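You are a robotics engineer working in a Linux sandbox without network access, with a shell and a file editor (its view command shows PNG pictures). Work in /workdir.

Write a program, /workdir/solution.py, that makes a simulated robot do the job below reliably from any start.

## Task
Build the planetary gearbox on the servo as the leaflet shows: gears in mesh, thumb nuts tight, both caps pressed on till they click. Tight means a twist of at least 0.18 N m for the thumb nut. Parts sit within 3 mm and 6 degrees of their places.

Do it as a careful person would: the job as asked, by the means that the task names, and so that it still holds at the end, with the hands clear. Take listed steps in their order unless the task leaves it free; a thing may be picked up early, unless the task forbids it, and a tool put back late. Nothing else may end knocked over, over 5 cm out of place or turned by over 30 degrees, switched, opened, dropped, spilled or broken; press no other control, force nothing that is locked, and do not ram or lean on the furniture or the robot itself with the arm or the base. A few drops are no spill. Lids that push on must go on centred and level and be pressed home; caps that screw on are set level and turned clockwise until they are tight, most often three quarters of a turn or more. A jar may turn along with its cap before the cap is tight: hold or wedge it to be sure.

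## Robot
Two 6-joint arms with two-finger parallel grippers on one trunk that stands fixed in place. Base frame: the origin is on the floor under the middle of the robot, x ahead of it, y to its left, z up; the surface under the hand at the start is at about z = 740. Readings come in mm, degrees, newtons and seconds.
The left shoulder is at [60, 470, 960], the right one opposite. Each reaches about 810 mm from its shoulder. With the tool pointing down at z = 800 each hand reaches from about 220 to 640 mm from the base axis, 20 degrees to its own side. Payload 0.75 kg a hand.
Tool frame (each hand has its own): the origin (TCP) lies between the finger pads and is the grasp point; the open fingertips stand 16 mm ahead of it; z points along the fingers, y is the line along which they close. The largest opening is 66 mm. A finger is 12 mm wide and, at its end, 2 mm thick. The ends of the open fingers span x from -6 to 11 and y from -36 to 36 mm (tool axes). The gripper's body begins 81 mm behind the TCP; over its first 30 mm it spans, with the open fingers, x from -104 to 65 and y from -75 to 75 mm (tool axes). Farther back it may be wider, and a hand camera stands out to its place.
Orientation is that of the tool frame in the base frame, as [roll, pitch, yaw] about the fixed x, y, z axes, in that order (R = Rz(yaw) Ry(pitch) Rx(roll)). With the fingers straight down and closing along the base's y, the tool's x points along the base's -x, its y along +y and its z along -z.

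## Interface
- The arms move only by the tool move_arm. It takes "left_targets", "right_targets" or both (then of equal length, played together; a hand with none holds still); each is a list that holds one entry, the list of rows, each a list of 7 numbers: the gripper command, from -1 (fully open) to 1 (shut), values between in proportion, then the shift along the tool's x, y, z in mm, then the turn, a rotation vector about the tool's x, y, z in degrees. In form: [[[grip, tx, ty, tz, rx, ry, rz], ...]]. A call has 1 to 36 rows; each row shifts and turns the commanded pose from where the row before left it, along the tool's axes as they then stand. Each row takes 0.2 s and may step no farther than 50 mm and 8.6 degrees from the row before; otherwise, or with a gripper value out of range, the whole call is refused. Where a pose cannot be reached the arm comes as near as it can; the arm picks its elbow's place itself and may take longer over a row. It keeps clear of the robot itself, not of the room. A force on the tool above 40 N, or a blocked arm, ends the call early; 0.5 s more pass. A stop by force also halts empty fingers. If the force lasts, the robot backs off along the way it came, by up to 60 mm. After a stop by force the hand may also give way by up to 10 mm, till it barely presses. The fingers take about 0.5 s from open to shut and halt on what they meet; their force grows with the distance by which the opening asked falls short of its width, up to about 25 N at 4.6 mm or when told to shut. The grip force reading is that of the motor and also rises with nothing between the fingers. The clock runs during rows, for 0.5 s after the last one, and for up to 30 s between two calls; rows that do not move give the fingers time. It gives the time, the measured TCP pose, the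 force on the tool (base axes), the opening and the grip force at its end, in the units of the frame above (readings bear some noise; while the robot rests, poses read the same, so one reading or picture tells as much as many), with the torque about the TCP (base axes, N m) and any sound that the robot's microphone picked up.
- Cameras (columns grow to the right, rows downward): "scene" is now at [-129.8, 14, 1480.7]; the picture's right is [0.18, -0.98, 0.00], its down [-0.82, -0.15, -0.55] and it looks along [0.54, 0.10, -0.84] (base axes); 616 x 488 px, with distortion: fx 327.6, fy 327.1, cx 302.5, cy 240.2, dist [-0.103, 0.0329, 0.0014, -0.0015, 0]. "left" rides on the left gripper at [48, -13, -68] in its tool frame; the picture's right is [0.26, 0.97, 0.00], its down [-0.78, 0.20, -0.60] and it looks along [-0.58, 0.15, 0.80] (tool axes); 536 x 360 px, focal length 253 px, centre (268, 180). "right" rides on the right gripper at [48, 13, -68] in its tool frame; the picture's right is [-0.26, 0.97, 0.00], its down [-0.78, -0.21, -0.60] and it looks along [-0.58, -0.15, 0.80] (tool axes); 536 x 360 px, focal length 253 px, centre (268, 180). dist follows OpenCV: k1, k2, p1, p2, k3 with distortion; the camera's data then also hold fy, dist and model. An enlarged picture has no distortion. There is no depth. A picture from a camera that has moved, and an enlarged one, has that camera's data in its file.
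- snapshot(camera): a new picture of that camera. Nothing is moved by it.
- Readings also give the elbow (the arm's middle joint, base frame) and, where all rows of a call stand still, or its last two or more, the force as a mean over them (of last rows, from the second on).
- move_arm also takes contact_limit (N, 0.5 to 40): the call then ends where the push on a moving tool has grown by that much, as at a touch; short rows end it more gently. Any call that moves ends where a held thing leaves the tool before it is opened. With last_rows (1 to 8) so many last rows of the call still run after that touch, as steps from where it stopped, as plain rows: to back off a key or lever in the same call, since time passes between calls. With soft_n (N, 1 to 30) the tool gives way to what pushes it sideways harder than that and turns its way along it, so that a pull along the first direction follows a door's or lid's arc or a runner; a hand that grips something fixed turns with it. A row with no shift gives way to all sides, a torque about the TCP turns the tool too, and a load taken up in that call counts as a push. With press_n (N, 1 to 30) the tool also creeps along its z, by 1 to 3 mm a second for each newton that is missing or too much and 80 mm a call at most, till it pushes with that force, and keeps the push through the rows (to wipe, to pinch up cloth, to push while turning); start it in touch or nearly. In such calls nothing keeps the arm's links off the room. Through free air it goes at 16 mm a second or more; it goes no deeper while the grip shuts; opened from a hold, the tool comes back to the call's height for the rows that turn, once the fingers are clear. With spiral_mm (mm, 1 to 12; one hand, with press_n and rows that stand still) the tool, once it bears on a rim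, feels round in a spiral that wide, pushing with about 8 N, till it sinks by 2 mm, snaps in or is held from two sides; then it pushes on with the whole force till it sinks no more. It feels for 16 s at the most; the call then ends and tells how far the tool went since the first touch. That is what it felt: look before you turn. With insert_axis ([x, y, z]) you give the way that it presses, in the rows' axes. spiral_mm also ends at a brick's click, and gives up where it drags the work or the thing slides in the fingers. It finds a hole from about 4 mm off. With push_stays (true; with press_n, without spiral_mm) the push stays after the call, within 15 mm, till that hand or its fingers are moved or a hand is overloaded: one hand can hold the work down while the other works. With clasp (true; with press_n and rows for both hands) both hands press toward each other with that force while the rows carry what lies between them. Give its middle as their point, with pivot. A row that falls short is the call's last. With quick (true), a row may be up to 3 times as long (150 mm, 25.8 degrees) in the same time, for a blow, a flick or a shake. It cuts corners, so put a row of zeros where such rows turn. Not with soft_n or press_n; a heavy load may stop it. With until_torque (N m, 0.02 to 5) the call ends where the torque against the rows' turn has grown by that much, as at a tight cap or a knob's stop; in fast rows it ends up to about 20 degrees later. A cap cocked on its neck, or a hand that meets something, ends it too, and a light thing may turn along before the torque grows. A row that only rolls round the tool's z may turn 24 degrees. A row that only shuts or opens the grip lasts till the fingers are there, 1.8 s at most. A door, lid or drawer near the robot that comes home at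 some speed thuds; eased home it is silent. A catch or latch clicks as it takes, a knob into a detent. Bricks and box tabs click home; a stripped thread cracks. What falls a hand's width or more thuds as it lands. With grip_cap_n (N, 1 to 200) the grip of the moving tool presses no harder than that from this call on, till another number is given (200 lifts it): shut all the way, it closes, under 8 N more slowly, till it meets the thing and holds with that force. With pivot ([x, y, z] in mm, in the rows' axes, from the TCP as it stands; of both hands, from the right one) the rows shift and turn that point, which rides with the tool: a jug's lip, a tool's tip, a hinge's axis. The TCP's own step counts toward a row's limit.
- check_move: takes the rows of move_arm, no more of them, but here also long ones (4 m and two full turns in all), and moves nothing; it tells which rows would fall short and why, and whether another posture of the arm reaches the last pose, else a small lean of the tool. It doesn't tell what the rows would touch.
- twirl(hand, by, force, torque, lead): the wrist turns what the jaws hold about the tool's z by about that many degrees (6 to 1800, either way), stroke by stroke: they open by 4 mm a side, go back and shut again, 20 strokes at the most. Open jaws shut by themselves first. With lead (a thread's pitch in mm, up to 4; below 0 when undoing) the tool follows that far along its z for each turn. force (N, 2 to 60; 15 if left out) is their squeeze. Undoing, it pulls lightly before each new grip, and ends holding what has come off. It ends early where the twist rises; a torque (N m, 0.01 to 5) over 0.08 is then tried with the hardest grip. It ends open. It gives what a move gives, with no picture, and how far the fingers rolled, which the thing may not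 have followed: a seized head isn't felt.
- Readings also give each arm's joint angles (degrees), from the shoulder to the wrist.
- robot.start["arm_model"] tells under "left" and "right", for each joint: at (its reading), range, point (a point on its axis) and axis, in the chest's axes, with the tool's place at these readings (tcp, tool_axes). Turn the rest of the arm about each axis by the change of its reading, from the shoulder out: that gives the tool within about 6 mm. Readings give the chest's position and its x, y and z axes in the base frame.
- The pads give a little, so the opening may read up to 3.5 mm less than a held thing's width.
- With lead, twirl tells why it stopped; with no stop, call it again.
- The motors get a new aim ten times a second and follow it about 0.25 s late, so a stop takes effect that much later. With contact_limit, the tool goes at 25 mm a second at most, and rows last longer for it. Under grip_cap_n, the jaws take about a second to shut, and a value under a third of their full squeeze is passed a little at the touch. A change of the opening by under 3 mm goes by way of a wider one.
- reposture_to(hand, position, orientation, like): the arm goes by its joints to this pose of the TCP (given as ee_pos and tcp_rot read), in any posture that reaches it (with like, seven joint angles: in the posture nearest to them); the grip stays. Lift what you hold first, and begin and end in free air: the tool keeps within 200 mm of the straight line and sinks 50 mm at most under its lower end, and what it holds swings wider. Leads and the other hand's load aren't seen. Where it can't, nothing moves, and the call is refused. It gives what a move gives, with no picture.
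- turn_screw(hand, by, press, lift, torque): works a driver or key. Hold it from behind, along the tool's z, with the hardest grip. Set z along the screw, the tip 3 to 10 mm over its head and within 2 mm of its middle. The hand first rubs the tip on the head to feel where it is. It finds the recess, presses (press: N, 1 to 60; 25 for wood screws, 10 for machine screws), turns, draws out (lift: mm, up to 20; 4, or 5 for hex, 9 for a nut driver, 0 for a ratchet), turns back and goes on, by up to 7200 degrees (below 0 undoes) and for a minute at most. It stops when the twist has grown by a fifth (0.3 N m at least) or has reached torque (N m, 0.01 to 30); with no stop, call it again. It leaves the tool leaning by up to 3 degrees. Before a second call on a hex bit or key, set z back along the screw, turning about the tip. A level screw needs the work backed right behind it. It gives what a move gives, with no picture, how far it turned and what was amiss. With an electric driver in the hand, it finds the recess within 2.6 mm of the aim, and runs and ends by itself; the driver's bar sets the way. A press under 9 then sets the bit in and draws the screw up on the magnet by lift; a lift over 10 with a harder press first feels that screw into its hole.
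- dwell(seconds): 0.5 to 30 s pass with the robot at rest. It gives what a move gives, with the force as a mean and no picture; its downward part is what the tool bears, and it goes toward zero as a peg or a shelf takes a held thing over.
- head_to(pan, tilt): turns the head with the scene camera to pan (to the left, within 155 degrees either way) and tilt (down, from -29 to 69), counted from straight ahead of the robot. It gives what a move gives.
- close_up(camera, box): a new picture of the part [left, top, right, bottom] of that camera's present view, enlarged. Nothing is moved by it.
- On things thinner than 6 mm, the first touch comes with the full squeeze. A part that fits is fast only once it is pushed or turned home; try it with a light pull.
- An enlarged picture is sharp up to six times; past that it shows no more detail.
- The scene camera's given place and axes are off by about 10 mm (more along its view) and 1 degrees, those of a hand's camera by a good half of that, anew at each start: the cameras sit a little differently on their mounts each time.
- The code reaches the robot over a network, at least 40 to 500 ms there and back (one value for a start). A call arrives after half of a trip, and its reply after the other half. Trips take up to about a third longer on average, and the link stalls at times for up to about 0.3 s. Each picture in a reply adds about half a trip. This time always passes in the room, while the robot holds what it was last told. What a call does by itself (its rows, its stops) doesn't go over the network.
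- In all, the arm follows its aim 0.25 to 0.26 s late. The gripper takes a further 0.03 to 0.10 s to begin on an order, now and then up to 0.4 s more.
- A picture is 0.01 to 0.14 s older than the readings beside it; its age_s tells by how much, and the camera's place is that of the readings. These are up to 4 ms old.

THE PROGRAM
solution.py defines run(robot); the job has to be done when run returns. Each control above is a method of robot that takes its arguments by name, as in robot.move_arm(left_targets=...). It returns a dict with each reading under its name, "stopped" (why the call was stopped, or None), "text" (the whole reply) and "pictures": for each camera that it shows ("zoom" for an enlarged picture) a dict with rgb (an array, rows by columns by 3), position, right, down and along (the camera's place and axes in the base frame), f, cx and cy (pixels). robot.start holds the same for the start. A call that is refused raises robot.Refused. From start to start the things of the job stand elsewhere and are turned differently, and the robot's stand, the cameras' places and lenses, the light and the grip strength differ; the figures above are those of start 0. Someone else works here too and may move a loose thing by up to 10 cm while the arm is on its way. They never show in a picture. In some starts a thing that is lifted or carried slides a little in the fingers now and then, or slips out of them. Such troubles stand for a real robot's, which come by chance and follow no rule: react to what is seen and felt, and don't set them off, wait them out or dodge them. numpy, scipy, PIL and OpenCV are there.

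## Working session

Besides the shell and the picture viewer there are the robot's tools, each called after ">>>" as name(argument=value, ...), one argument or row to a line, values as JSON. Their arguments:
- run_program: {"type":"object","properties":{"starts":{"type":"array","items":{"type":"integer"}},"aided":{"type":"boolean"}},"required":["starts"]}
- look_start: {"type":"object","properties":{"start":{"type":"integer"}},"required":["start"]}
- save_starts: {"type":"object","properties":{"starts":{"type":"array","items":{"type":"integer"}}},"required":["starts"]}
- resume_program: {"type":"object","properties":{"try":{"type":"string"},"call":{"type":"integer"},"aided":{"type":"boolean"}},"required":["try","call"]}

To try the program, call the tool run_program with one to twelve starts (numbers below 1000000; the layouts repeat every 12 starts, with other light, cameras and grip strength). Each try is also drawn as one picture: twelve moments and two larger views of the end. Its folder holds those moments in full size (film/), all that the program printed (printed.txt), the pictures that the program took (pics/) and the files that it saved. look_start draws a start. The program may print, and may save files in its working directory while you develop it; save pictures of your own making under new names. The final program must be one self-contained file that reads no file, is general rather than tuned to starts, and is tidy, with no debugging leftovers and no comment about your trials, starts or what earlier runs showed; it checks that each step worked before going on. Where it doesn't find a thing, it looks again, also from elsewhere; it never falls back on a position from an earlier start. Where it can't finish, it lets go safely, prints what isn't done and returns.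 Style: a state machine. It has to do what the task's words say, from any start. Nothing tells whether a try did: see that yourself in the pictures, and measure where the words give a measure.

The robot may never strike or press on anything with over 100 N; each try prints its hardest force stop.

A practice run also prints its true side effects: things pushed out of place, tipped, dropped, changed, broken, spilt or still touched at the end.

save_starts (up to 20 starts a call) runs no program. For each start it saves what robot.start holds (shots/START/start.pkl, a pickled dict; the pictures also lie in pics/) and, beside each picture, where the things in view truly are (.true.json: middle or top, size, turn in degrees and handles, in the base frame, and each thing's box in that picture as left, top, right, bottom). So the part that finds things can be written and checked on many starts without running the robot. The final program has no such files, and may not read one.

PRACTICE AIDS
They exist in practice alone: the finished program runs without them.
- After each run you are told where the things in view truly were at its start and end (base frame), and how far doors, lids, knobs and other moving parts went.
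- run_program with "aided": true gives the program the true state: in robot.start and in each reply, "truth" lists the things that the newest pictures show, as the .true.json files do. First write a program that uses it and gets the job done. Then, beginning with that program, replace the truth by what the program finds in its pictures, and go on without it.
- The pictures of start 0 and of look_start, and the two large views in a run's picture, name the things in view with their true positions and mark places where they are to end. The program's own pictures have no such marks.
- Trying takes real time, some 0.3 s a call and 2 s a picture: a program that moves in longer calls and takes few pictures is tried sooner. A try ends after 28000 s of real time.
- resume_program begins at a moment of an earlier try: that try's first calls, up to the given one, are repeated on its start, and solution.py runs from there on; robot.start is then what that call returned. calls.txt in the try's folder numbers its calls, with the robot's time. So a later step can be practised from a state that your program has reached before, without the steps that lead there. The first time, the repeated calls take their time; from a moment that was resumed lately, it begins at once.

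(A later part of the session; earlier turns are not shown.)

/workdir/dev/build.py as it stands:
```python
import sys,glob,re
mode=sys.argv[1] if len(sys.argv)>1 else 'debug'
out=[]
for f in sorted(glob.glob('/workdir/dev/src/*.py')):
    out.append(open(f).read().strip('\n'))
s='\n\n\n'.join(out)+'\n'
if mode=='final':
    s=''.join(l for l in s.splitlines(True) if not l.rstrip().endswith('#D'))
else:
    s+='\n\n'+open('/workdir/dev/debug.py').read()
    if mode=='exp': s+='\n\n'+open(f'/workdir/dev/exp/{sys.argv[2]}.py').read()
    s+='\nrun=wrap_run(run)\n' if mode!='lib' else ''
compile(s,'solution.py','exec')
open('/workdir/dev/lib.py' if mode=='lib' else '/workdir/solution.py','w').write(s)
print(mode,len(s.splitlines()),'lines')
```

```bash
cd /workdir/dev; cat src/85_fit.py | grep -v '#D$' | head -n 235
```

```text
# ---------------------------------------------------------------- working on the servo

class Seat:
    """Where a part belongs in the servo's frame, and the height of its foot at which it meets what it goes on."""

    def __init__(self, kind, radius, angle, height, entry):
        self.kind, self.radius, self.angle, self.height, self.entry = kind, radius, angle, height, entry

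    def point(self, height=None):
        return np.r_[polar(self.radius, self.angle), self.height if height is None else height]


NUT_PITCH, THREAD_START, ROLL_RANGE = 1.0, 84.5, 160.0
TIGHT, IDLE_TWIST = 0.18, 0.03    # N m: what a nut must bear, and what the wrist reads when it turns freely
PINS, STUDS = (0, 120, 240), (60, 180, 300)
SEATS = ([Seat(RING, 0, 0, PLATE_TOP, CARRIER_TOP)]
         + [Seat(BUSH, PIN_CIRCLE, angle, CARRIER_TOP, PIN_TOP) for angle in PINS]
         + [Seat(PLANET, PIN_CIRCLE, angle, 49.5, PIN_TOP) for angle in PINS]
         + [Seat(SUN, 0, 0, 49.3, SHAFT_TOP), Seat(MAGNET, 0, 0, 80.5, SHAFT_TOP)]
         + [Seat(SLEEVE, STUD_CIRCLE, angle, PLATE_TOP, STUD_TOP) for angle in STUDS]
         + [Seat(COVER, 0, 0, 74.0, STUD_TOP)]
         + [Seat(NUT, STUD_CIRCLE, angle, 78.5, STUD_TOP) for angle in STUDS]
         + [Seat(ENCODER, 0, 0, 85.5, 95.4)])


class Fitter(Cell):
    """The steps that move the servo and put parts on it."""

    def stud_reach(self, centre):
        """How far the left arm must reach for the farthest stud, with the servo at a place."""
        return max(self.left.distance(centre + self.servo[:3, :3] @ np.r_[polar(STUD_CIRCLE, angle), 0]) for angle in STUDS)

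    def lane(self, goal):
        """The discs (centre, radius) that must be free of parts for the servo to slide to a goal and be worked on."""
        return [(point, SERVO_RADIUS - 4) for point in np.linspace(self.servo[:3, 3], goal, 5)[1:]] + [(goal, SERVO_RADIUS + 18)]

    def in_the_way(self, discs):
        return [part for kind in KINDS for part in self.likeliest(kind)
                if any(part.apart(centre) < radius + max(kind.radius, 14) for centre, radius in discs)]

    def clearance(self, part, places):
        """How far the hand can stay from the servo's axis when it takes a part, for some places of the servo."""
        space = Space(self.bench, self.clutter(part))
        options = [grasp for arm in self.arms for grasp in grasps(arm, part, space)]
        sweeps = [grasp.sweep() for grasp in options if grasp.cost < 15 + min(option.cost for option in options)]
        lows = [points[points[:, 2] < self.bench.top + 98, :2] for points in sweeps]
        return np.max([cdist(places[:, :2], low).min(axis=1) for low in lows] or [np.full(len(places), np.inf)], axis=0)

    def far_parts(self):
        """The parts that only a leaning hand reaches, and which the servo may therefore stand in the way of."""
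        return [part for kind in KINDS for part in self.likeliest(kind) if self.reach(part) > 560]

    def working_place(self, cramped=None):
        """A place on the board where the left hand reaches all studs from straight above, and the servo bars no part."""
        foot = self.servo[:3, 3]
        goals = [foot + np.r_[polar(length, angle), 0] for length in range(12, 200, 5) for angle in range(0, 360, 5)]
        goals = np.array([goal for goal in goals if self.bench.inland(goal) > 58 and 470 < self.stud_reach(goal) < 574])
        if not len(goals):
            raise Trouble("the servo has no place within reach")
        costs = norm(goals - foot, axis=1)
        costs += [sum(15 + part.kind.radius for part in self.in_the_way(self.lane(goal))) for goal in goals]
        if cramped:
            costs += 300 * (((goals - foot) @ (cramped.middle - foot) > 0) & (cramped.apart(foot) < 130))
        unseen = [Part(SLEEVE, frame(foot + np.r_[polar(108, bearing(foot - self.eye[:3, 3]) + angle), 0])) for angle in (-20, 15)]
        for part in self.far_parts() + [cramped] * 2 * bool(cramped) + unseen * (not self.shifts and not self.mounted):
            costs += 5 * np.clip(100 - self.clearance(part, goals), 0, 40)
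        return goals[np.argmin(costs)]

    def brace_board(self, arm):
        """Presses the board down with the shut fingers, so that it stays where it is."""
        space, points = self.space(), hand_points(0)
        spots = place(self.bench.board, [(x, y, 12) for x in range(-320, 321, 20) for y in range(-320, 321, 20)])
        poses = [arm.stance(spot, tilt) for spot in spots[self.bench.inland(spots) > 20] for tilt in (0, 15)]
        pose = min((pose for pose in poses if arm.reaches(raised(pose, HOVER), 6)),
                   key=lambda pose: 0.05 * arm.distance(pose[:3, 3]) - min(space.gap_to_things(place(pose, points)), 30))
        arm.grip = 1
        self.travel(arm, raised(pose, 20))
        for height in (2, -1, -4, -7):
            arm.move(raised(pose, height), step=4)
            if arm.force[2] > 14:
                break

    def shift_servo(self, goal, turn=0.0, with_board=False):
        """Slides the servo to a new place, and turns it, by the stoutest post in its middle: over the board, or with it."""
        height, waist = (98, COVER.waist) if not self.missing(COVER) else (87, SUN.waist) if not self.missing(SUN) else (82, 8)
        lift = 0 if with_board or waist == SUN.waist else 4
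        arm, helper = self.left, self.right
        arm.grip = 1 - 2 * (waist + 16) / OPEN_WIDTH
        tilt = 15 if max(arm.distance(goal), arm.distance(self.servo[:3, 3])) > 555 else 0
        self.travel(arm, backed(arm.stance(place(self.servo, (0, 0, height)), tilt), 50))
        self.see_servo(arm, (0, 0, height))
        if not with_board:
            self.brace_board(helper)
        grip = arm.stance(place(self.servo, (0, 0, height)), tilt)
        arm.move(backed(grip, 32))
        arm.settle(backed(grip, 32), 2, 2, 2)
        arm.move(grip, step=8)
        arm.jaws(0)
        start, run = arm.tool, np.r_[goal[:2] - self.servo[:2, 3], 0]
        aim = moved = np.zeros(3)
        while norm(run - moved) > np.clip(0.15 * norm(run), 6, 11) and norm(aim - moved) < 36:
            more = (run - moved) * (1 + 4 / norm(run - moved))
            more *= min(1, 14 / norm(more)) if aim.any() else 1
            path = [arm.solve(frame(start[:3, 3] + aim + more * share + (0, 0, lift), rot("z", turn * max(share, aim.any())) @ start[:3, :3]))
                    for share in np.linspace(0, 1, int(norm(more) / 4) + 2)[1:]]
            free = arm.follow(path, still=2)
            aim, moved = aim + more, (arm.tool[:3, 3] - start[:3, 3]) * (1, 1, 0)
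            if not free:
                break
        arm.relax()
        self.servo = frame(moved) @ self.servo @ frame(axes=rot("z", turn))
        arm.jaws(waist + 16)
        arm.move(backed(arm.tool, 50), step=15)
        if not with_board:
            helper.move(raised(helper.tool, 40), step=15)
        self.see_servo(arm, (0, 0, height), 8)

    def tool_at(self, arm, seat, yaw, height):
        """The tool's pose that holds the part's foot at a height over its seat, with the camera on the side `yaw`."""
        load = arm.held
        spin = yaw - bearing(inv(load.pose)[:3, 0])
        spin = 120 * round(spin / 120) if load.kind is COVER else spin
        return self.servo @ frame(seat.point(height), rot("z", spin)) @ inv(load.pose)

    def best_yaw(self, arm, seat):
        """The side on which the camera sees the seat well and the fingers pass between the posts."""
        def cost(yaw):
            pose = self.tool_at(arm, seat, yaw, seat.entry + 12)
            if seat.kind is RING:
                fault = abs(abs(wrap(bearing((inv(self.servo) @ pose)[:3, 3]), 120)) - 37)
            elif seat.kind is NUT:
                fault = 0.05 * abs(wrap(yaw - seat.angle)) + 0.2 * max(0, 80 - arm.solve(pose)[5])
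            else:
                fault = 0.2 * abs(wrap(yaw - seat.angle - 180 * (seat.kind is not SLEEVE)) if seat.radius else wrap(yaw, 60))
            return fault + awkwardness(arm, pose)
        return min(range(-180, 180, 5), key=cost)

    def foot(self, arm):
        """Where the held part's foot is, in the servo's frame."""
        return (inv(self.servo) @ arm.tool @ arm.held.pose)[:3, 3]

    def line_up(self, arm, seat):
        """Brings the held part just over its post. Returns the side of the camera."""
        yaw = self.best_yaw(arm, seat)
        clear = max(seat.entry, SHAFT_TOP if seat.kind is RING else 0)
        self.travel(arm, self.tool_at(arm, seat, yaw, clear + (30 if seat.kind is NUT else 16)))
        self.see_load(arm)
        if not arm.held.straight:
            raise Rethink(f"the {seat.kind.name} has swung round in the fingers")
        self.see_servo(arm, seat.point(seat.entry))
        for height in sorted({clear + 4, seat.entry + 4}, reverse=True):
            over = self.tool_at(arm, seat, yaw, height)
            arm.move(over, step=5, ease=2)
            arm.settle(over, 0.8 if height == seat.entry + 4 else 2, 1.8)
        return yaw

    def lower(self, arm, seat, yaw, height, stir=0.0, twist=0.0):
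        """Lowers the held part toward a height, then stirs it by so many mm and twists it by so many degrees."""
        start = self.foot(arm)[2]
        poses = [self.tool_at(arm, seat, yaw, z) for z in np.linspace(start, height, int(abs(start - height) / 2) + 2)[1:]]
        for angle in range(30, 721, 30) if stir else ():
            swell = min(angle, 720 - angle, 180) / 180
            poses.append(frame((*polar(stir * swell, angle), 0))
                         @ self.tool_at(arm, seat, yaw + twist * np.sin(np.radians(angle / 2)), height))
        if not arm.follow([arm.solve(pose) for pose in poses], still=2):
            raise Trouble(f"the {seat.kind.name} met something hard")

    def work_down(self, arm, seat, yaw):
        """Lowers the held part by light pushes, and wiggles it where it sticks, till it is down or will go no farther."""
        stuck = 0
        for _ in range(24):
            before = self.foot(arm)[2]
            if before < seat.height + (1.7 if stuck else 0.5) or arm.clicked or stuck > 3:
                return
            aim = max(before - (6 if stuck else 9), seat.height - 3.5)
            self.lower(arm, seat, yaw, aim, 1.2 * stuck, 8 * stuck * (seat.kind in (PLANET, SUN)))
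            stuck = stuck + 1 if self.foot(arm)[2] > aim + 2.5 and (not stuck or self.foot(arm)[2] > before - 2) else 0

    def let_go(self, arm, width):
        arm.jaws(width + 8)
        arm.held = None
        arm.move(arm.within_reach(raised(arm.tool, 40)), step=10)

    def retake(self, arm, seat, height):
        """Grips a part that has stayed at a height on its post, with the hand turned as it is."""
        part = Part(seat.kind, self.servo @ frame(seat.point(height)))
        grasp = Grasp(arm, part, bearing((arm.tool[:3, :3] @ FINGERS_DOWN)[:, 0]), 0)
        arm.jaws(grasp.opening)
        self.close_on(grasp)

    def press_cap(self, arm, seat, height):
        """Pushes a cap home with the shut fingertips, ever harder till it clicks."""
        touch = arm.stance(place(self.servo, seat.point(height + seat.kind.height)) + FINGERTIP) @ frame((-3, 0, 0))
        arm.grip = 1
        self.travel(arm, raised(touch, 22))
        arm.move(raised(touch, 4), step=6)
        arm.settle(raised(touch, 4), 1.2, 2)
        arm.move(raised(touch, -2), step=2)
        for newtons in range(8, 33, 6):
            if not arm.press(newtons) or arm.clicked:
                break
        arm.relax()
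        arm.move(arm.within_reach(raised(touch, 34)), step=10)

    def regrip_nut(self, arm, seat, height, roll):
        """Lets go of the nut on its stud, rolls the hand back to a joint angle and grips it anew, centred by a look."""
        arm.relax()
        arm.jaws(NUT.waist + 10)
        arm.held = None
        arm.roll(arm.joints[5] - roll)
        prior = self.servo @ frame(seat.point(height))
        view = arm.look(place(prior, (0, 0, 7)), 35)
        fit = search(view, NUT.shape, [inv(view.eye) @ prior], doubt([4, 4, 0.6, 0.3, 0.3, 1]), 6)[0]
        nut = (view.eye @ fit.pose)[:3, 3]
        if fit.score < 0.4:
            raise Trouble("the thumb nut does not show on its stud")
        self.servo = frame((nut - prior[:3, 3]) * (1, 1, 0)) @ self.servo
        level = rot("z", bearing((arm.tool[:3, :3] @ FINGERS_DOWN)[:, 0])) @ FINGERS_DOWN
        arm.settle(frame(nut + FINGERTIP + (0, 0, 4), level) @ frame((-0.4, 0, 0)), 1.0, 1.3, 4)
        arm.jaws(0)
        if abs(arm.width - NUT.waist) > 5:
            raise Trouble("the fingers missed the thumb nut")

    def stroke(self, arm, seat, height):
        """Turns the gripped nut as far as the wrist goes. Returns its new height and whether it ran freely."""
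        start = arm.joints[5]
        free = arm.roll(start + ROLL_RANGE, 24 if height > seat.height + 1.4 else 10, until_torque=0.12)
        return max(height - NUT_PITCH * (start - arm.joints[5]) / 360, seat.height), free

    def start_nut(self, arm, seat, yaw, stir):
        """Presses the held nut on its stud and turns it. Returns its height, or None if a light pull lifts it off again."""
        self.lower(arm, seat, yaw, seat.entry - 3, stir)
        arm.press(4)
        height, _ = self.stroke(arm, seat, THREAD_START)
        arm.relax()
```

```bash
cd /workdir/dev; python3 build.py exp drop; cp -r src /tmp/src_029; df -h /workdir | tail -1
```

```text
exp 2357 lines
/dev/vda        252G  9.2G   72G  12% /
```

>>> run_program(
  starts=[120,122,123,126,128,117],
  aided=true,
)

```text
start 120: the program ran to its end; ended at 2807 s after 1500 calls; force stops 0; side effects: gb encoder is still touched; picture: runs/029_start120/film.png
truly, at the start (base frame, mm): gearbox servo middle [540.0, 120.0, 794.0], turned -90.0 degrees; ring gear middle [594.0, 287.0, 758.0], turned -74.0 degrees; flanged bush middle [575.0, 384.0, 760.0], turned 61.0 degrees; planet gear middle [661.0, 434.0, 760.0], turned 39.0 degrees; flanged bush middle [401.0, 37.0, 760.0], turned 143.0 degrees; planet gear middle [503.0, 389.0, 760.0], turned -86.0 degrees; flanged bush middle [419.0, 191.0, 760.0], turned 179.0 degrees; planet gear middle [301.0, 177.0, 751.0], turned 35.0 degrees; sun gear middle [331.0, 268.0, 755.0], turned 149.0 degrees; spacer sleeve middle [334.0, -185.0, 755.0], turned -152.0 degrees; spacer sleeve middle [324.0, 46.0, 755.0], turned 76.0 degrees; spacer sleeve middle [405.0, -172.0, 764.0], turned -119.0 degrees; gearbox cover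 middle [609.0, -134.0, 760.0], turned -93.0 degrees; magnet cap middle [355.0, 209.0, 747.0], turned -4.0 degrees; thumb nut middle [481.0, 308.0, 756.0], turned 139.0 degrees; thumb nut middle [348.0, -45.0, 747.0], turned 89.0 degrees
truly, at the end (base frame, mm): gearbox servo middle [531.0, 140.0, 794.0], turned -89.0 degrees; ring gear middle [531.0, 141.0, 802.0], turned -59.0 degrees; flanged bush middle [560.0, 141.0, 808.0], turned 74.0 degrees; planet gear middle [515.0, 166.0, 809.0], turned 106.0 degrees; flanged bush middle [516.0, 114.0, 808.0], turned -73.0 degrees; planet gear middle [560.0, 141.0, 809.0], turned -74.0 degrees; flanged bush middle [515.0, 166.0, 808.0], turned -98.0 degrees; sun gear middle [531.0, 140.0, 813.0], turned 121.0 degrees; spacer sleeve middle [467.0, 139.0, 808.0], turned -78.0 degrees; spacer sleeve middle [562.0, 197.0, 808.0], turned 140.0 degrees; spacer sleeve middle [565.0, 85.0, 808.0], turned 74.0 degrees; gearbox cover middle [531.0, 141.0, 834.0], turned -88.0 degrees; magnet cap middle [531.0, 140.0, 836.0], turned -87.0 degrees; thumb nut middle [561.0, 197.0, 834.0], turned -50.0 degrees; thumb nut middle [663.0, 286.0, 762.0], turned -8.0 degrees; thumb nut middle [467.0, 139.0, 839.0], turned -123.0 degrees
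ring gear on: -0.7 mm from its seat
flanged bush on: +1.5 mm from its seat
flanged bush on: +0.4 mm from its seat
flanged bush on: -0.2 mm from its seat
planet gear on: -0.0 mm from its seat
planet gear on: +0.0 mm from its seat
sun gear on: +0.3 mm from its seat
magnet cap on: -0.9 mm from its seat, clicked
spacer sleeve on: -1.0 mm from its seat
spacer sleeve on: -0.5 mm from its seat
spacer sleeve on: -1.3 mm from its seat
cover on: -2.1 mm from its seat
thumb nut on: it bore 0.35 N m
ds + commands[-1:] * still, **options)
           ~~~~~~~~~^^^^^^^^^^^^^^^^^^^^^^^^^^^^^^^^^^^^^^^^^^^^^
  File "solution.py", line 642, in send
    return self._play(rows, **options)
           ~~~~~~~~~~^^^^^^^^^^^^^^^^^
  File "solution.py", line 646, in _play
    self._read(self.robot.move_arm(**{self.side + "_targets": [rows[first:first + 36]]}, **options))
               ~~~~~~~~~~~~~~~~~~~^^^^^^^^^^^^^^^^^^^^^^^^^^^^^^^^^^^^^^^^^^^^^^^^^^^^^^^^^^^^^^^^^
  File "solution.py", line 2266, in call
    if _D['n'] > _D.get('max', 1450) or _time.time() - _D['t0'] > 11000: raise _Guard()
                                                                         ^^^^^^^^^^^^^^
<run_path>._Guard

start 122: the program ran to its end; ended at 2033 s after 1086 calls; force stops 0; side effects: none; picture: runs/029_start122/film.png
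truly, at the start (base frame, mm): gearbox servo middle [540.0, 120.0, 794.0], turned -90.0 degrees; ring gear middle [591.0, 311.0, 758.0], turned 89.0 degrees; flanged bush middle [484.0, 446.0, 751.0], turned -133.0 degrees; planet gear middle [585.0, 443.0, 757.0], turned -170.0 degrees; flanged bush middle [414.0, 353.0, 760.0], turned -137.0 degrees; planet gear middle [326.0, 362.0, 751.0], turned -137.0 degrees; flanged bush middle [271.0, 353.0, 751.0], turned -27.0 degrees; planet gear middle [483.0, 357.0, 760.0], turned 161.0 degrees; sun gear middle [386.0, 188.0, 760.0], turned 74.0 degrees; spacer sleeve middle [474.0, -208.0, 755.0], turned 129.0 degrees; spacer sleeve middle [639.0, 88.0, 764.0], turned 75.0 degrees; spacer sleeve middle [320.0, -5.0, 755.0], turned 150.0 degrees; gearbox cover middle [595.0, -67.0, 760.0], turned -90.0 degrees; magnet cap middle [657.0, 215.0, 756.0], turned -179.0 degrees; thumb nut middle [298.0, 115.0, 747.0], turned -138.0 degrees; thumb nut middle [388.0, -243.0, 747.0], turned -36.0 degrees
truly, at the end (base frame, mm): gearbox servo middle [524.0, 144.0, 794.0], turned -90.0 degrees; ring gear middle [523.0, 144.0, 802.0], turned 107.0 degrees; flanged bush middle [541.0, 165.0, 808.0], turned -59.0 degrees; planet gear middle [509.0, 170.0, 807.0], turned 35.0 degrees; flanged bush middle [509.0, 118.0, 808.0], turned 72.0 degrees; planet gear middle [508.0, 118.0, 809.0], turned 125.0 degrees; flanged bush middle [553.0, 144.0, 808.0], turned 69.0 degrees; planet gear middle [553.0, 144.0, 809.0], turned -175.0 degrees; sun gear middle [524.0, 144.0, 813.0], turned -20.0 degrees; spacer sleeve middle [460.0, 144.0, 808.0], turned -143.0 degrees; spacer sleeve middle [556.0, 89.0, 808.0], turned 130.0 degrees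; spacer sleeve middle [556.0, 199.0, 808.0], turned 91.0 degrees; gearbox cover middle [524.0, 144.0, 834.0], turned 31.0 degrees; magnet cap middle [524.0, 144.0, 836.0], turned 145.0 degrees; thumb nut middle [460.0, 144.0, 839.0], turned 57.0 degrees; thumb nut middle [556.0, 88.0, 839.0], turned -148.0 degrees
ring gear on: -0.7 mm from its seat
flanged bush on: +1.9 mm from its seat
flanged bush on: +0.5 mm from its seat
flanged bush on: +0.1 mm from its seat
planet gear on: +0.2 mm from its seat
planet gear on: -0.1 mm from its seat
planet gear on: +0.2 mm from its seat
sun gear on: +0.1 mm from its seat
magnet cap on: -0.5 mm from its seat, clicked
spacer sleeve on: -0.9 mm from its seat
spacer sleeve on: -0.8 mm from its seat
spacer sleeve on: -1.3 mm from its seat
cover on: -1.9 mm from its seat
thumb nut on: it bore 0.21 N m
encoder cap on: -0.6 mm from its seat, clicked

start 123: the program ran to its end; ended at 2522 s after 1375 calls; force stops 1, the hardest at 40 N; side effects: none; picture: runs/029_start123/film.png
truly, at the start (base frame, mm): gearbox servo middle [501.0, 115.0, 794.0], turned 8.0 degrees; ring gear middle [533.0, 299.0, 758.0], turned -131.0 degrees; flanged bush middle [284.0, 306.0, 751.0], turned 44.0 degrees; planet gear middle [607.0, 429.0, 760.0], turned -47.0 degrees; flanged bush middle [324.0, 143.0, 751.0], turned -53.0 degrees; planet gear middle [656.0, 160.0, 760.0], turned -117.0 degrees; flanged bush middle [407.0, 392.0, 760.0], turned 160.0 degrees; planet gear middle [757.0, 404.0, 751.0], turned 73.0 degrees; sun gear middle [422.0, 311.0, 764.0], turned 111.0 degrees; spacer sleeve middle [343.0, 306.0, 755.0], turned -160.0 degrees; spacer sleeve middle [617.0, 65.0, 764.0], turned -152.0 degrees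; spacer sleeve middle [547.0, -172.0, 764.0], turned -32.0 degrees; gearbox cover middle [605.0, -64.0, 760.0], turned -8.0 degrees; magnet cap middle [510.0, 429.0, 756.0], turned 0.0 degrees; thumb nut middle [346.0, 235.0, 747.0], turned 28.0 degrees; thumb nut middle [605.0, -180.0, 756.0], turned -18.0 degrees
truly, at the end (base frame, mm): gearbox servo middle [505.0, 117.0, 794.0], turned 120.0 degrees; ring gear middle [505.0, 117.0, 802.0], turned -32.0 degrees; flanged bush middle [531.0, 102.0, 808.0], turned 77.0 degrees; planet gear middle [478.0, 103.0, 809.0], turned -166.0 degrees; flanged bush middle [504.0, 147.0, 808.0], turned 119.0 degrees; planet gear middle [503.0, 147.0, 809.0], turned -1.0 degrees; flanged bush middle [478.0, 103.0, 808.0], turned 74.0 degrees; planet gear middle [530.0, 102.0, 809.0], turned -13.0 degrees; sun gear middle [505.0, 117.0, 813.0], turned -96.0 degrees; spacer sleeve middle [505.0, 54.0, 808.0], turned -18.0 degrees; spacer sleeve middle [450.0, 149.0, 808.0], turned -138.0 degrees; spacer sleeve middle [559.0, 149.0, 808.0], turned 79.0 degrees; gearbox cover middle [572.0, -2.0, 783.0], turned -12.0 degrees; thumb nut middle [700.0, 93.0, 753.0], turned -4.0 degrees; thumb nut middle [554.0, 358.0, 756.0], turned 22.0 degrees; encoder cap middle [503.0, 119.0, 842.0], turned -145.0 degrees
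ring gear on: -0.4 mm from its seat
flanged bush on: +0.9 mm from its seat
flanged bush on: -0.0 mm from its seat
flanged bush on: +2.0 mm from its seat
planet gear on: +0.2 mm from its seat
planet gear on: +0.8 mm from its seat
planet gear on: +0.2 mm from its seat
sun gear on: +0.3 mm from its seat
magnet cap on: -0.3 mm from its seat, clicked
spacer sleeve on: -0.8 mm from its seat
spacer sleeve on: -1.8 mm from its seat
spacer sleeve on: -1.2 mm from its seat
encoder cap on: -4.6 mm from its seat, clicked

start 126: the program ran to its end; ended at 2024 s after 1091 calls; force stops 0; side effects: none; picture: runs/029_start126/film.png
truly, at the start (base frame, mm): gearbox servo middle [530.0, 112.0, 794.0], turned -91.0 degrees; ring gear middle [600.0, 278.0, 758.0], turned -91.0 degrees; flanged bush middle [395.0, 443.0, 751.0], turned 104.0 degrees; planet gear middle [765.0, 431.0, 751.0], turned 128.0 degrees; flanged bush middle [274.0, -2.0, 751.0], turned -162.0 degrees; planet gear middle [438.0, 411.0, 760.0], turned -90.0 degrees; flanged bush middle [511.0, 353.0, 760.0], turned -15.0 degrees; planet gear middle [408.0, 187.0, 760.0], turned 18.0 degrees; sun gear middle [309.0, 174.0, 755.0], turned -167.0 degrees; spacer sleeve middle [420.0, -131.0, 764.0], turned -21.0 degrees; spacer sleeve middle [645.0, 145.0, 764.0], turned 128.0 degrees; spacer sleeve middle [653.0, 26.0, 764.0], turned -125.0 degrees; gearbox cover middle [575.0, -124.0, 760.0], turned 4.0 degrees; magnet cap middle [476.0, 366.0, 756.0], turned 16.0 degrees; thumb nut middle [311.0, -128.0, 747.0], turned -19.0 degrees; thumb nut middle [452.0, -2.0, 756.0], turned -114.0 degrees
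truly, at the end (base frame, mm): gearbox servo middle [523.0, 131.0, 794.0], turned -86.0 degrees; ring gear middle [523.0, 131.0, 802.0], turned -77.0 degrees; flanged bush middle [510.0, 104.0, 808.0], turned -45.0 degrees; planet gear middle [510.0, 104.0, 809.0], turned 138.0 degrees; flanged bush middle [507.0, 156.0, 808.0], turned 27.0 degrees; planet gear middle [553.0, 133.0, 809.0], turned -101.0 degrees; flanged bush middle [553.0, 133.0, 808.0], turned 2.0 degrees; planet gear middle [431.0, 266.0, 766.0], turned -144.0 degrees; sun gear middle [523.0, 131.0, 813.0], turned -178.0 degrees; spacer sleeve middle [552.0, 188.0, 808.0], turned -61.0 degrees; spacer sleeve middle [559.0, 78.0, 808.0], turned -71.0 degrees; spacer sleeve middle [459.0, 127.0, 808.0], turned -1.0 degrees; gearbox cover middle [524.0, 130.0, 834.0], turned 34.0 degrees; magnet cap middle [523.0, 131.0, 836.0], turned 75.0 degrees; thumb nut middle [460.0, 127.0, 839.0], turned -153.0 degrees; thumb nut middle [559.0, 77.0, 839.0], turned 102.0 degrees
ring gear on: -0.2 mm from its seat
flanged bush on: +1.9 mm from its seat
flanged bush on: -0.7 mm from its seat
flanged bush on: +0.0 mm from its seat
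planet gear on: +0.4 mm from its seat
planet gear on: +0.3 mm from its seat
sun gear on: +0.6 mm from its seat
magnet cap on: -0.2 mm from its seat, clicked
spacer sleeve on: -1.4 mm from its seat
spacer sleeve on: -0.4 mm from its seat
spacer sleeve on: -1.7 mm from its seat
cover on: -1.6 mm from its seat
thumb nut on: it bore 0.26 N m
encoder cap on: -0.5 mm from its seat, clicked

start 128: the program ran to its end; ended at 2431 s after 1174 calls; force stops 1, the hardest at 40 N; side effects: none; picture: runs/029_start128/film.png
truly, at the start (base frame, mm): gearbox servo middle [540.0, 120.0, 794.0], turned -90.0 degrees; ring gear middle [608.0, 288.0, 758.0], turned -90.0 degrees; flanged bush middle [429.0, -38.0, 760.0], turned -156.0 degrees; planet gear middle [319.0, 307.0, 751.0], turned 124.0 degrees; flanged bush middle [285.0, 154.0, 751.0], turned -152.0 degrees; planet gear middle [695.0, 447.0, 751.0], turned -100.0 degrees; flanged bush middle [387.0, 289.0, 751.0], turned -107.0 degrees; planet gear middle [632.0, 433.0, 760.0], turned 108.0 degrees; sun gear middle [429.0, 105.0, 764.0], turned 122.0 degrees; spacer sleeve middle [387.0, 215.0, 755.0], turned 5.0 degrees; spacer sleeve middle [647.0, 125.0, 764.0], turned 48.0 degrees; spacer sleeve middle [376.0, -25.0, 755.0], turned 54.0 degrees; gearbox cover middle [595.0, -67.0, 760.0], turned -90.0 degrees; magnet cap middle [575.0, 397.0, 756.0], turned -64.0 degrees; thumb nut middle [432.0, 43.0, 756.0], turned 102.0 degrees; thumb nut middle [347.0, 103.0, 747.0], turned -115.0 degrees
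truly, at the end (base frame, mm): gearbox servo middle [525.0, 142.0, 794.0], turned -100.0 degrees; ring gear middle [525.0, 143.0, 802.0], turned -104.0 degrees; flanged bush middle [514.0, 171.0, 808.0], turned 5.0 degrees; planet gear middle [554.0, 137.0, 809.0], turned 118.0 degrees; planet gear middle [505.0, 120.0, 809.0], turned -124.0 degrees; flanged bush middle [505.0, 119.0, 808.0], turned 113.0 degrees; planet gear middle [515.0, 171.0, 809.0], turned -124.0 degrees; sun gear middle [525.0, 142.0, 813.0], turned -155.0 degrees; spacer sleeve middle [566.0, 191.0, 808.0], turned -114.0 degrees; spacer sleeve middle [603.0, 122.0, 756.0], turned 68.0 degrees; spacer sleeve middle [462.0, 154.0, 808.0], turned 101.0 degrees; gearbox cover middle [525.0, 141.0, 833.0], turned 20.0 degrees; magnet cap middle [525.0, 142.0, 836.0], turned -67.0 degrees; thumb nut middle [462.0, 154.0, 839.0], turned -39.0 degrees; thumb nut middle [566.0, 190.0, 834.0], turned -62.0 degrees; thumb nut middle [546.0, 82.0, 839.0], turned 21.0 degrees
ring gear on: -0.4 mm from its seat
flanged bush on: +1.5 mm from its seat
flanged bush on: -0.1 mm from its seat
flanged bush on: +0.2 mm from its seat
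planet gear on: +0.1 mm from its seat
planet gear on: +0.2 mm from its seat
planet gear on: +0.2 mm from its seat
sun gear on: +0.3 mm from its seat
magnet cap on: -0.4 mm from its seat, clicked
spacer sleeve on: -1.5 mm from its seat
spacer sleeve on: -1.5 mm from its seat
cover on: -2.6 mm from its seat
encoder cap on: -2.3 mm from its seat, clicked

start 117: the program ran to its end; ended at 2071 s after 1141 calls; force stops 0; side effects: none; picture: runs/029_start117/film.png
truly, at the start (base frame, mm): gearbox servo middle [540.0, 120.0, 794.0], turned -90.0 degrees; ring gear middle [590.0, 295.0, 758.0], turned -179.0 degrees; flanged bush middle [413.0, 207.0, 760.0], turned -13.0 degrees; planet gear middle [666.0, 424.0, 760.0], turned -166.0 degrees; flanged bush middle [345.0, 212.0, 751.0], turned -106.0 degrees; planet gear middle [559.0, 433.0, 760.0], turned -1.0 degrees; planet gear middle [405.0, 445.0, 757.0], turned -91.0 degrees; sun gear middle [311.0, 277.0, 755.0], turned 99.0 degrees; spacer sleeve middle [391.0, -199.0, 755.0], turned 137.0 degrees; spacer sleeve middle [677.0, 91.0, 764.0], turned 166.0 degrees; spacer sleeve middle [391.0, 5.0, 755.0], turned 15.0 degrees; gearbox cover middle [595.0, -67.0, 760.0], turned -90.0 degrees; magnet cap middle [470.0, 281.0, 756.0], turned -21.0 degrees; thumb nut middle [331.0, 91.0, 747.0], turned -180.0 degrees; thumb nut middle [358.0, -47.0, 747.0], turned 116.0 degrees; thumb nut middle [418.0, 101.0, 756.0], turned -168.0 degrees
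truly, at the end (base frame, mm): gearbox servo middle [516.0, 138.0, 794.0], turned -89.0 degrees; ring gear middle [516.0, 138.0, 802.0], turned -163.0 degrees; flanged bush middle [546.0, 139.0, 808.0], turned 20.0 degrees; planet gear middle [502.0, 113.0, 809.0], turned 66.0 degrees; flanged bush middle [500.0, 164.0, 808.0], turned 63.0 degrees; planet gear middle [546.0, 139.0, 809.0], turned -85.0 degrees; flanged bush middle [502.0, 112.0, 808.0], turned 36.0 degrees; planet gear middle [501.0, 164.0, 809.0], turned -26.0 degrees; sun gear middle [516.0, 138.0, 813.0], turned 73.0 degrees; spacer sleeve middle [452.0, 137.0, 808.0], turned -141.0 degrees; spacer sleeve middle [549.0, 84.0, 808.0], turned -46.0 degrees; spacer sleeve middle [546.0, 194.0, 808.0], turned -46.0 degrees; gearbox cover middle [517.0, 139.0, 834.0], turned -88.0 degrees; magnet cap middle [516.0, 138.0, 836.0], turned -11.0 degrees; thumb nut middle [547.0, 194.0, 834.0], turned -64.0 degrees; thumb nut middle [452.0, 137.0, 839.0], turned -26.0 degrees
ring gear on: -0.5 mm from its seat
flanged bush on: +1.8 mm from its seat
flanged bush on: +0.0 mm from its seat
flanged bush on: +0.2 mm from its seat
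planet gear on: +0.8 mm from its seat
planet gear on: +0.1 mm from its seat
planet gear on: +0.5 mm from its seat
sun gear on: -0.0 mm from its seat
magnet cap on: +0.1 mm from its seat, clicked
spacer sleeve on: -1.1 mm from its seat
spacer sleeve on: -1.2 mm from its seat
spacer sleeve on: -1.4 mm from its seat
cover on: -1.4 mm from its seat
thumb nut on: it bore 0.29 N m
encoder cap on: +0.9 mm from its seat, clicked
```

```bash
cd /workdir/dev; cat ev.sh; for s in 120 122 123 126 128 117; do echo "== $s"; grep -E "INJECT|SKIP|TROUBLE" /workdir/runs/029_start$s/log.txt | cut -c1-130; done
```

```text
#!/bin/bash
# ev.sh RUN : events of each start
for d in /workdir/runs/$1*; do echo "#### $d $(tail -1 $d/log.txt)"; grep "INJECT\|TROUBLE\|SKIP\|rethink\|hunt\|hindr\|left the tool\|stopped\|REFUSED\|Error\|== tow\|== press\|== retake" $d/log.txt | grep -v "torque" | sed 's/  */ /g' | awk '{$2=""; print}' | cut -c1-${W:-150}; done
== 120
 126  222.2 INJECT flanged bush [489.61 184.36 870.99] servo dist 27.62 lean 0.12
 126  222.2 TROUBLE test drop
 137  236.6 TROUBLE the flanged bush is not on its post
 257  474.7 INJECT planet gear [379.54 186.45 869.53] servo dist 83.33 lean 0.37
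 257  474.7 TROUBLE test drop
 268  489.0 TROUBLE the planet gear is not on its post
 438  812.0 TROUBLE no planet gear is to be seen
 531  969.8 TROUBLE no planet gear is to be seen
 624 1125.3 TROUBLE no planet gear is to be seen
 717 1282.2 TROUBLE no planet gear is to be seen
 810 1439.6 TROUBLE no planet gear is to be seen
 810 1439.6 SKIP planet gear [] [('planet ge', [449.0, 210.0, 809.0], 0, 104.0), ('planet ge', [494.0, 182.0, 809.0], 0, -75.0), (
 824 1467.7 INJECT sun gear [359.75 253.62 864.76] servo dist 121.24 lean 0.58
 824 1467.7 TROUBLE test drop
 834 1480.8 TROUBLE the sun gear is not on its post
 910 1615.0 INJECT spacer sleeve [491.62 241.71 872.04] servo dist 59.56 lean 0.31
 910 1615.0 TROUBLE test drop
 920 1631.1 TROUBLE the spacer sleeve is not on its post
1121 2033.7 INJECT thumb nut [479.21 215.61 875.57] servo dist 30.66 lean 0.29
1121 2033.7 TROUBLE test drop
1132 2051.2 TROUBLE the thumb nut is not on its post
1268 2334.0 INJECT thumb nut [362.78  -4.44 799.09] servo dist 221.32 lean 0.48
1268 2334.0 TROUBLE test drop
1315 2441.3 TROUBLE the thumb nut is not where it was seen
1349 2502.5 TROUBLE the thumb nut cannot be brought within reach
1384 2576.8 TROUBLE the thumb nut is not where it was seen
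1416 2638.8 TROUBLE the thumb nut is not where it was seen
1449 2697.6 TROUBLE the thumb nut cannot be brought within reach
1449 2697.6 SKIP thumb nut [] [('thumb nut', [494.0, 244.0, 834.0], 0, -51.0), ('thumb nut', [593.0, 320.0, 762.0], 90, 0.0)]
== 122
 105  178.7 TROUBLE the flanged bush is not where it was seen
 172  289.8 INJECT flanged bush [523.1  301.36 802.1 ] servo dist 128.88 lean 0.17
 172  289.8 TROUBLE test drop
 254  436.0 TROUBLE the planet gear is not on its post
 289  509.4 INJECT planet gear [496.26 243.08 879.01] servo dist 65.23 lean 51.58
 289  509.4 TROUBLE test drop
 368  672.3 INJECT planet gear [599.2  310.12 808.64] servo dist 185.68 lean 149.19
 368  672.3 TROUBLE test drop
 457  864.2 INJECT sun gear [358.01 140.85 851.98] servo dist 111.00 lean 0.06
 457  864.2 TROUBLE test drop
 536 1032.8 INJECT magnet cap [621.11 269.72 799.05] servo dist 181.43 lean 0.20
 536 1032.8 TROUBLE test drop
 626 1183.7 INJECT spacer sleeve [ 428.55 -162.2   794.65] servo dist 353.11 lean 0.25
 626 1183.7 TROUBLE test drop
 882 1652.2 INJECT thumb nut [322.28 134.47 865.72] servo dist 145.11 lean 0.50
 882 1652.2 TROUBLE test drop
 982 1840.8 INJECT encoder cap [376.61 -98.04 795.85] servo dist 303.66 lean 18.69
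 982 1840.8 TROUBLE test drop
== 123
 125  217.9 INJECT flanged bush [416.88 350.51 869.32] servo dist 154.43 lean 0.24
 125  217.9 TROUBLE test drop
 169  290.2 INJECT flanged bush [431.04 178.85 869.33] servo dist 33.55 lean 0.28
 169  290.2 TROUBLE test drop
 180  307.6 TROUBLE the flanged bush is not on its post
 298  537.3 INJECT flanged bush [507.59 263.12 868.04] servo dist 26.52 lean 0.24
 298  537.3 TROUBLE test drop
 309  550.6 TROUBLE the flanged bush is not on its post
 365  655.1 INJECT planet gear [516.32 339.61 868.85] servo dist 51.05 lean 0.23
 365  655.1 TROUBLE test drop
 376  670.8 TROUBLE the planet gear is not on its post
 588 1070.6 INJECT spacer sleeve [362.11  21.35 800.  ] servo dist 303.90 lean 0.36
 588 1070.6 TROUBLE test drop
 660 1200.7 INJECT spacer sleeve [596.31  84.08 785.72] servo dist 224.37 lean 1.71
 660 1200.7 TROUBLE test drop
 743 1348.0 INJECT cover [497.57 282.22 870.68] servo dist 9.82 lean 0.44
 743 1348.0 TROUBLE test drop
 754 1362.9 TROUBLE the cover is not on its post
 793 1467.7 TROUBLE the cover does not go on
 815 1512.3 TROUBLE the cover does not go on
 839 1559.3 TROUBLE the cover does not go on
 839 1559.3 SKIP cover [] [('gearbox c', [506.0, 290.0, 846.0], 0, 11.0)]
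 854 1584.0 INJECT thumb nut [416.65 281.94 861.59] servo dist 89.55 lean 0.19
 854 1584.0 TROUBLE test drop
 864 1596.1 TROUBLE the thumb nut is not on its post
 909 1673.8 TROUBLE the thumb nut does not catch its thread
 932 1715.3 TROUBLE the thumb nut does not catch its thread
 955 1757.6 TROUBLE the thumb nut does not catch its thread
 955 1757.6 SKIP thumb nut [] [('thumb nut', [441.0, 295.0, 852.0], 1, -80.0), ('thumb nut', [608.0, -176.0, 756.0], 0, -18.0)]
1001 1849.1 TROUBLE the thumb nut does not catch its thread
1030 1900.6 TROUBLE the thumb nut does not catch its thread
1069 1968.6 TROUBLE the thumb nut does not catch its thread
1094 2015.3 TROUBLE the thumb nut does not catch its thread
1110 2038.3 INJECT thumb nut [505.48 258.81 981.91] servo dist 30.12 lean 0.31
1110 2038.3 TROUBLE test drop
1110 2038.3 SKIP thumb nut [] [('thumb nut', [443.0, 292.0, 846.0], 0, -77.0), ('thumb nut', [609.0, -176.0, 756.0], 0, -18.0)]
1125 2066.8 INJECT thumb nut [ 528.26 -112.36  797.26] servo dist 401.87 lean 0.62
1125 2066.8 TROUBLE test drop
1175 2161.1 TROUBLE the thumb nut does not catch its thread
1215 2230.7 TROUBLE the thumb nut does not catch its thread
1239 2276.5 TROUBLE the thumb nut does not catch its thread
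1269 2329.5 TROUBLE the thumb nut does not catch its thread
1269 2329.5 SKIP thumb nut [] [('thumb nut', [438.0, 297.0, 846.0], 0, -81.0), ('thumb nut', [549.0, 348.0, 853.0], 4, -101.0)]
1293 2381.3 TROUBLE the servo is not where it was
== 126
 108  197.9 INJECT ring gear [514.79 232.6  863.38] servo dist 74.96 lean 0.28
 108  197.9 TROUBLE test drop
 119  211.9 TROUBLE the ring gear is not on its post
 215  381.8 INJECT flanged bush [399.55 366.79 870.15] servo dist 180.21 lean 0.28
 215  381.8 TROUBLE test drop
 278  489.5 INJECT planet gear [369.98 233.1  869.43] servo dist 89.99 lean 0.73
 278  489.5 TROUBLE test drop
 289  503.9 TROUBLE the planet gear is not on its post
 335  598.5 TROUBLE the planet gear is not where it was seen
 359  637.9 TROUBLE the left arm was stopped on its way
 370  654.3 TROUBLE the planet gear is not on its post
 370  654.3 SKIP planet gear [] [('planet ge', [765.0, 431.0, 751.0], 0, 128.0), ('planet ge', [488.0, 191.0, 809.0], 0, -82.0), (
 404  717.1 INJECT planet gear [492.19 242.82 869.26] servo dist 63.64 lean 0.15
 404  717.1 TROUBLE test drop
 414  732.2 TROUBLE the planet gear is not on its post
 499  885.7 INJECT magnet cap [451.92 209.37 863.07] servo dist 15.47 lean 0.28
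 499  885.7 TROUBLE test drop
 509  899.3 TROUBLE the magnet cap is not on its post
 669 1208.2 INJECT spacer sleeve [611.53 185.15 793.59] servo dist 160.16 lean 0.83
 669 1208.2 TROUBLE test drop
 730 1319.0 INJECT cover [298.39  -9.56 795.62] servo dist 254.06 lean 0.67
 730 1319.0 TROUBLE test drop
 946 1727.8 INJECT encoder cap [341.95 -62.62 798.34] servo dist 285.04 lean 0.19
 946 1727.8 TROUBLE test drop
1011 1857.5 TROUBLE there is no clear way for the hand
== 128
 142  262.1 INJECT flanged bush [439.1  240.66 870.17] servo dist 38.02 lean 0.26
 142  262.1 TROUBLE test drop
 153  278.9 TROUBLE the flanged bush is not on its post
 252  477.8 INJECT flanged bush [347.58 398.89 785.87] servo dist 220.79 lean 34.14
 252  477.8 TROUBLE test drop
 316  597.5 INJECT planet gear [450.27 239.29 870.28] servo dist 32.27 lean 0.20
 316  597.5 TROUBLE test drop
 327  614.4 TROUBLE the planet gear is not on its post
 443  938.1 INJECT planet gear [528.29 407.32 785.76] servo dist 209.83 lean 4.23
 443  938.1 TROUBLE test drop
 601 1232.8 INJECT spacer sleeve [505.66 175.2  859.95] servo dist 58.16 lean 0.01
 601 1232.8 TROUBLE test drop
 612 1250.4 TROUBLE the spacer sleeve is not on its post
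 645 1328.4 TROUBLE the spacer sleeve is not where it was seen
 699 1434.6 TROUBLE the left arm was stopped on its way
 753 1537.3 TROUBLE the spacer sleeve cannot be brought within reach
 753 1537.3 SKIP spacer sleeve [] [('spacer sl', [494.0, 261.0, 808.0], 0, -107.0), ('spacer sl', [530.0, 158.0, 757.0], 90, -137.
 786 1609.8 INJECT cover [282.87  18.46 870.96] servo dist 259.93 lean 0.55
 786 1609.8 TROUBLE test drop
 832 1692.3 INJECT thumb nut [486.49 254.43 874.61] servo dist 52.83 lean 0.10
 832 1692.3 TROUBLE test drop
 842 1708.8 TROUBLE the thumb nut is not on its post
 884 1820.4 TROUBLE the thumb nut does not catch its thread
 907 1867.4 TROUBLE the thumb nut does not catch its thread
 930 1914.5 TROUBLE the thumb nut does not catch its thread
 930 1914.5 SKIP thumb nut [] [('thumb nut', [432.0, 43.0, 756.0], 0, 102.0), ('thumb nut', [493.0, 262.0, 846.0], 179, -50.0)]
 961 1981.4 TROUBLE the thumb nut is not where it was seen
1080 2219.4 TROUBLE the encoder cap is not on its post
1113 2295.5 INJECT encoder cap [525.29 144.59 889.86] servo dist 0.39 lean 0.28
1113 2295.5 TROUBLE test drop
1123 2309.4 TROUBLE the encoder cap is not on its post
== 117
  72  121.3 TROUBLE the fingers missed the thumb nut
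 143  243.3 INJECT ring gear [585.06 288.74 864.69] servo dist 179.56 lean 0.12
 143  243.3 TROUBLE test drop
 211  343.2 INJECT flanged bush [358.67 211.16 871.04] servo dist 115.80 lean 0.18
 211  343.2 TROUBLE test drop
 222  356.4 TROUBLE the flanged bush is not on its post
 268  430.2 INJECT flanged bush [594.93 278.78 796.05] servo dist 179.45 lean 0.20
 268  430.2 TROUBLE test drop
 354  582.5 INJECT planet gear [616.05 409.15 803.63] servo dist 294.32 lean 0.11
 354  582.5 TROUBLE test drop
 397  653.0 INJECT sun gear [358.38 241.15 864.48] servo dist 132.85 lean 0.18
 397  653.0 TROUBLE test drop
 505  828.2 INJECT spacer sleeve [618.57 164.62 787.57] servo dist 157.31 lean 11.25
 505  828.2 TROUBLE test drop
 654 1110.7 INJECT cover [434.04 -34.25 792.94] servo dist 194.49 lean 3.93
 654 1110.7 TROUBLE test drop
 802 1369.8 INJECT thumb nut [321.38 128.18 791.45] servo dist 139.67 lean 0.76
 802 1369.8 TROUBLE test drop
 900 1579.8 INJECT thumb nut [476.89 116.45 862.33] servo dist 50.46 lean 0.24
 900 1579.8 TROUBLE test drop
 911 1597.1 TROUBLE the thumb nut is not on its post
1066 1923.7 INJECT encoder cap [411.22  44.15 869.48] servo dist 143.29 lean 0.12
1066 1923.7 TROUBLE test drop
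```

```bash
cd /workdir/dev; cat lg.sh; W=210 ./lg.sh /workdir/runs/029_start120 255 | head -n 48; grep "SKIP planet" /workdir/runs/029_start120/log.txt
```

```text
#!/bin/bash
# lg.sh RUN [from call] [extra pattern to drop]
awk -v a=${2:-0} '$1+0>=a || $1!~/^[0-9]+$/' /workdir/runs/$1/log.txt | grep -v "settle\|==${3:+\\|$3}" | cut -c1-${W:-190}
 810 1439.6 SKIP planet gear [] [('planet ge', [449.0, 210.0, 809.0], 0, 104.0), ('planet ge', [494.0, 182.0, 809.0], 0, -75.0), ('planet ge', [178.0, 144.0, 751.0], 0, 52.0)]awk: fatal: cannot open file `/workdir/runs//workdir/runs/029_start120/log.txt' for reading: No such file or directory
```

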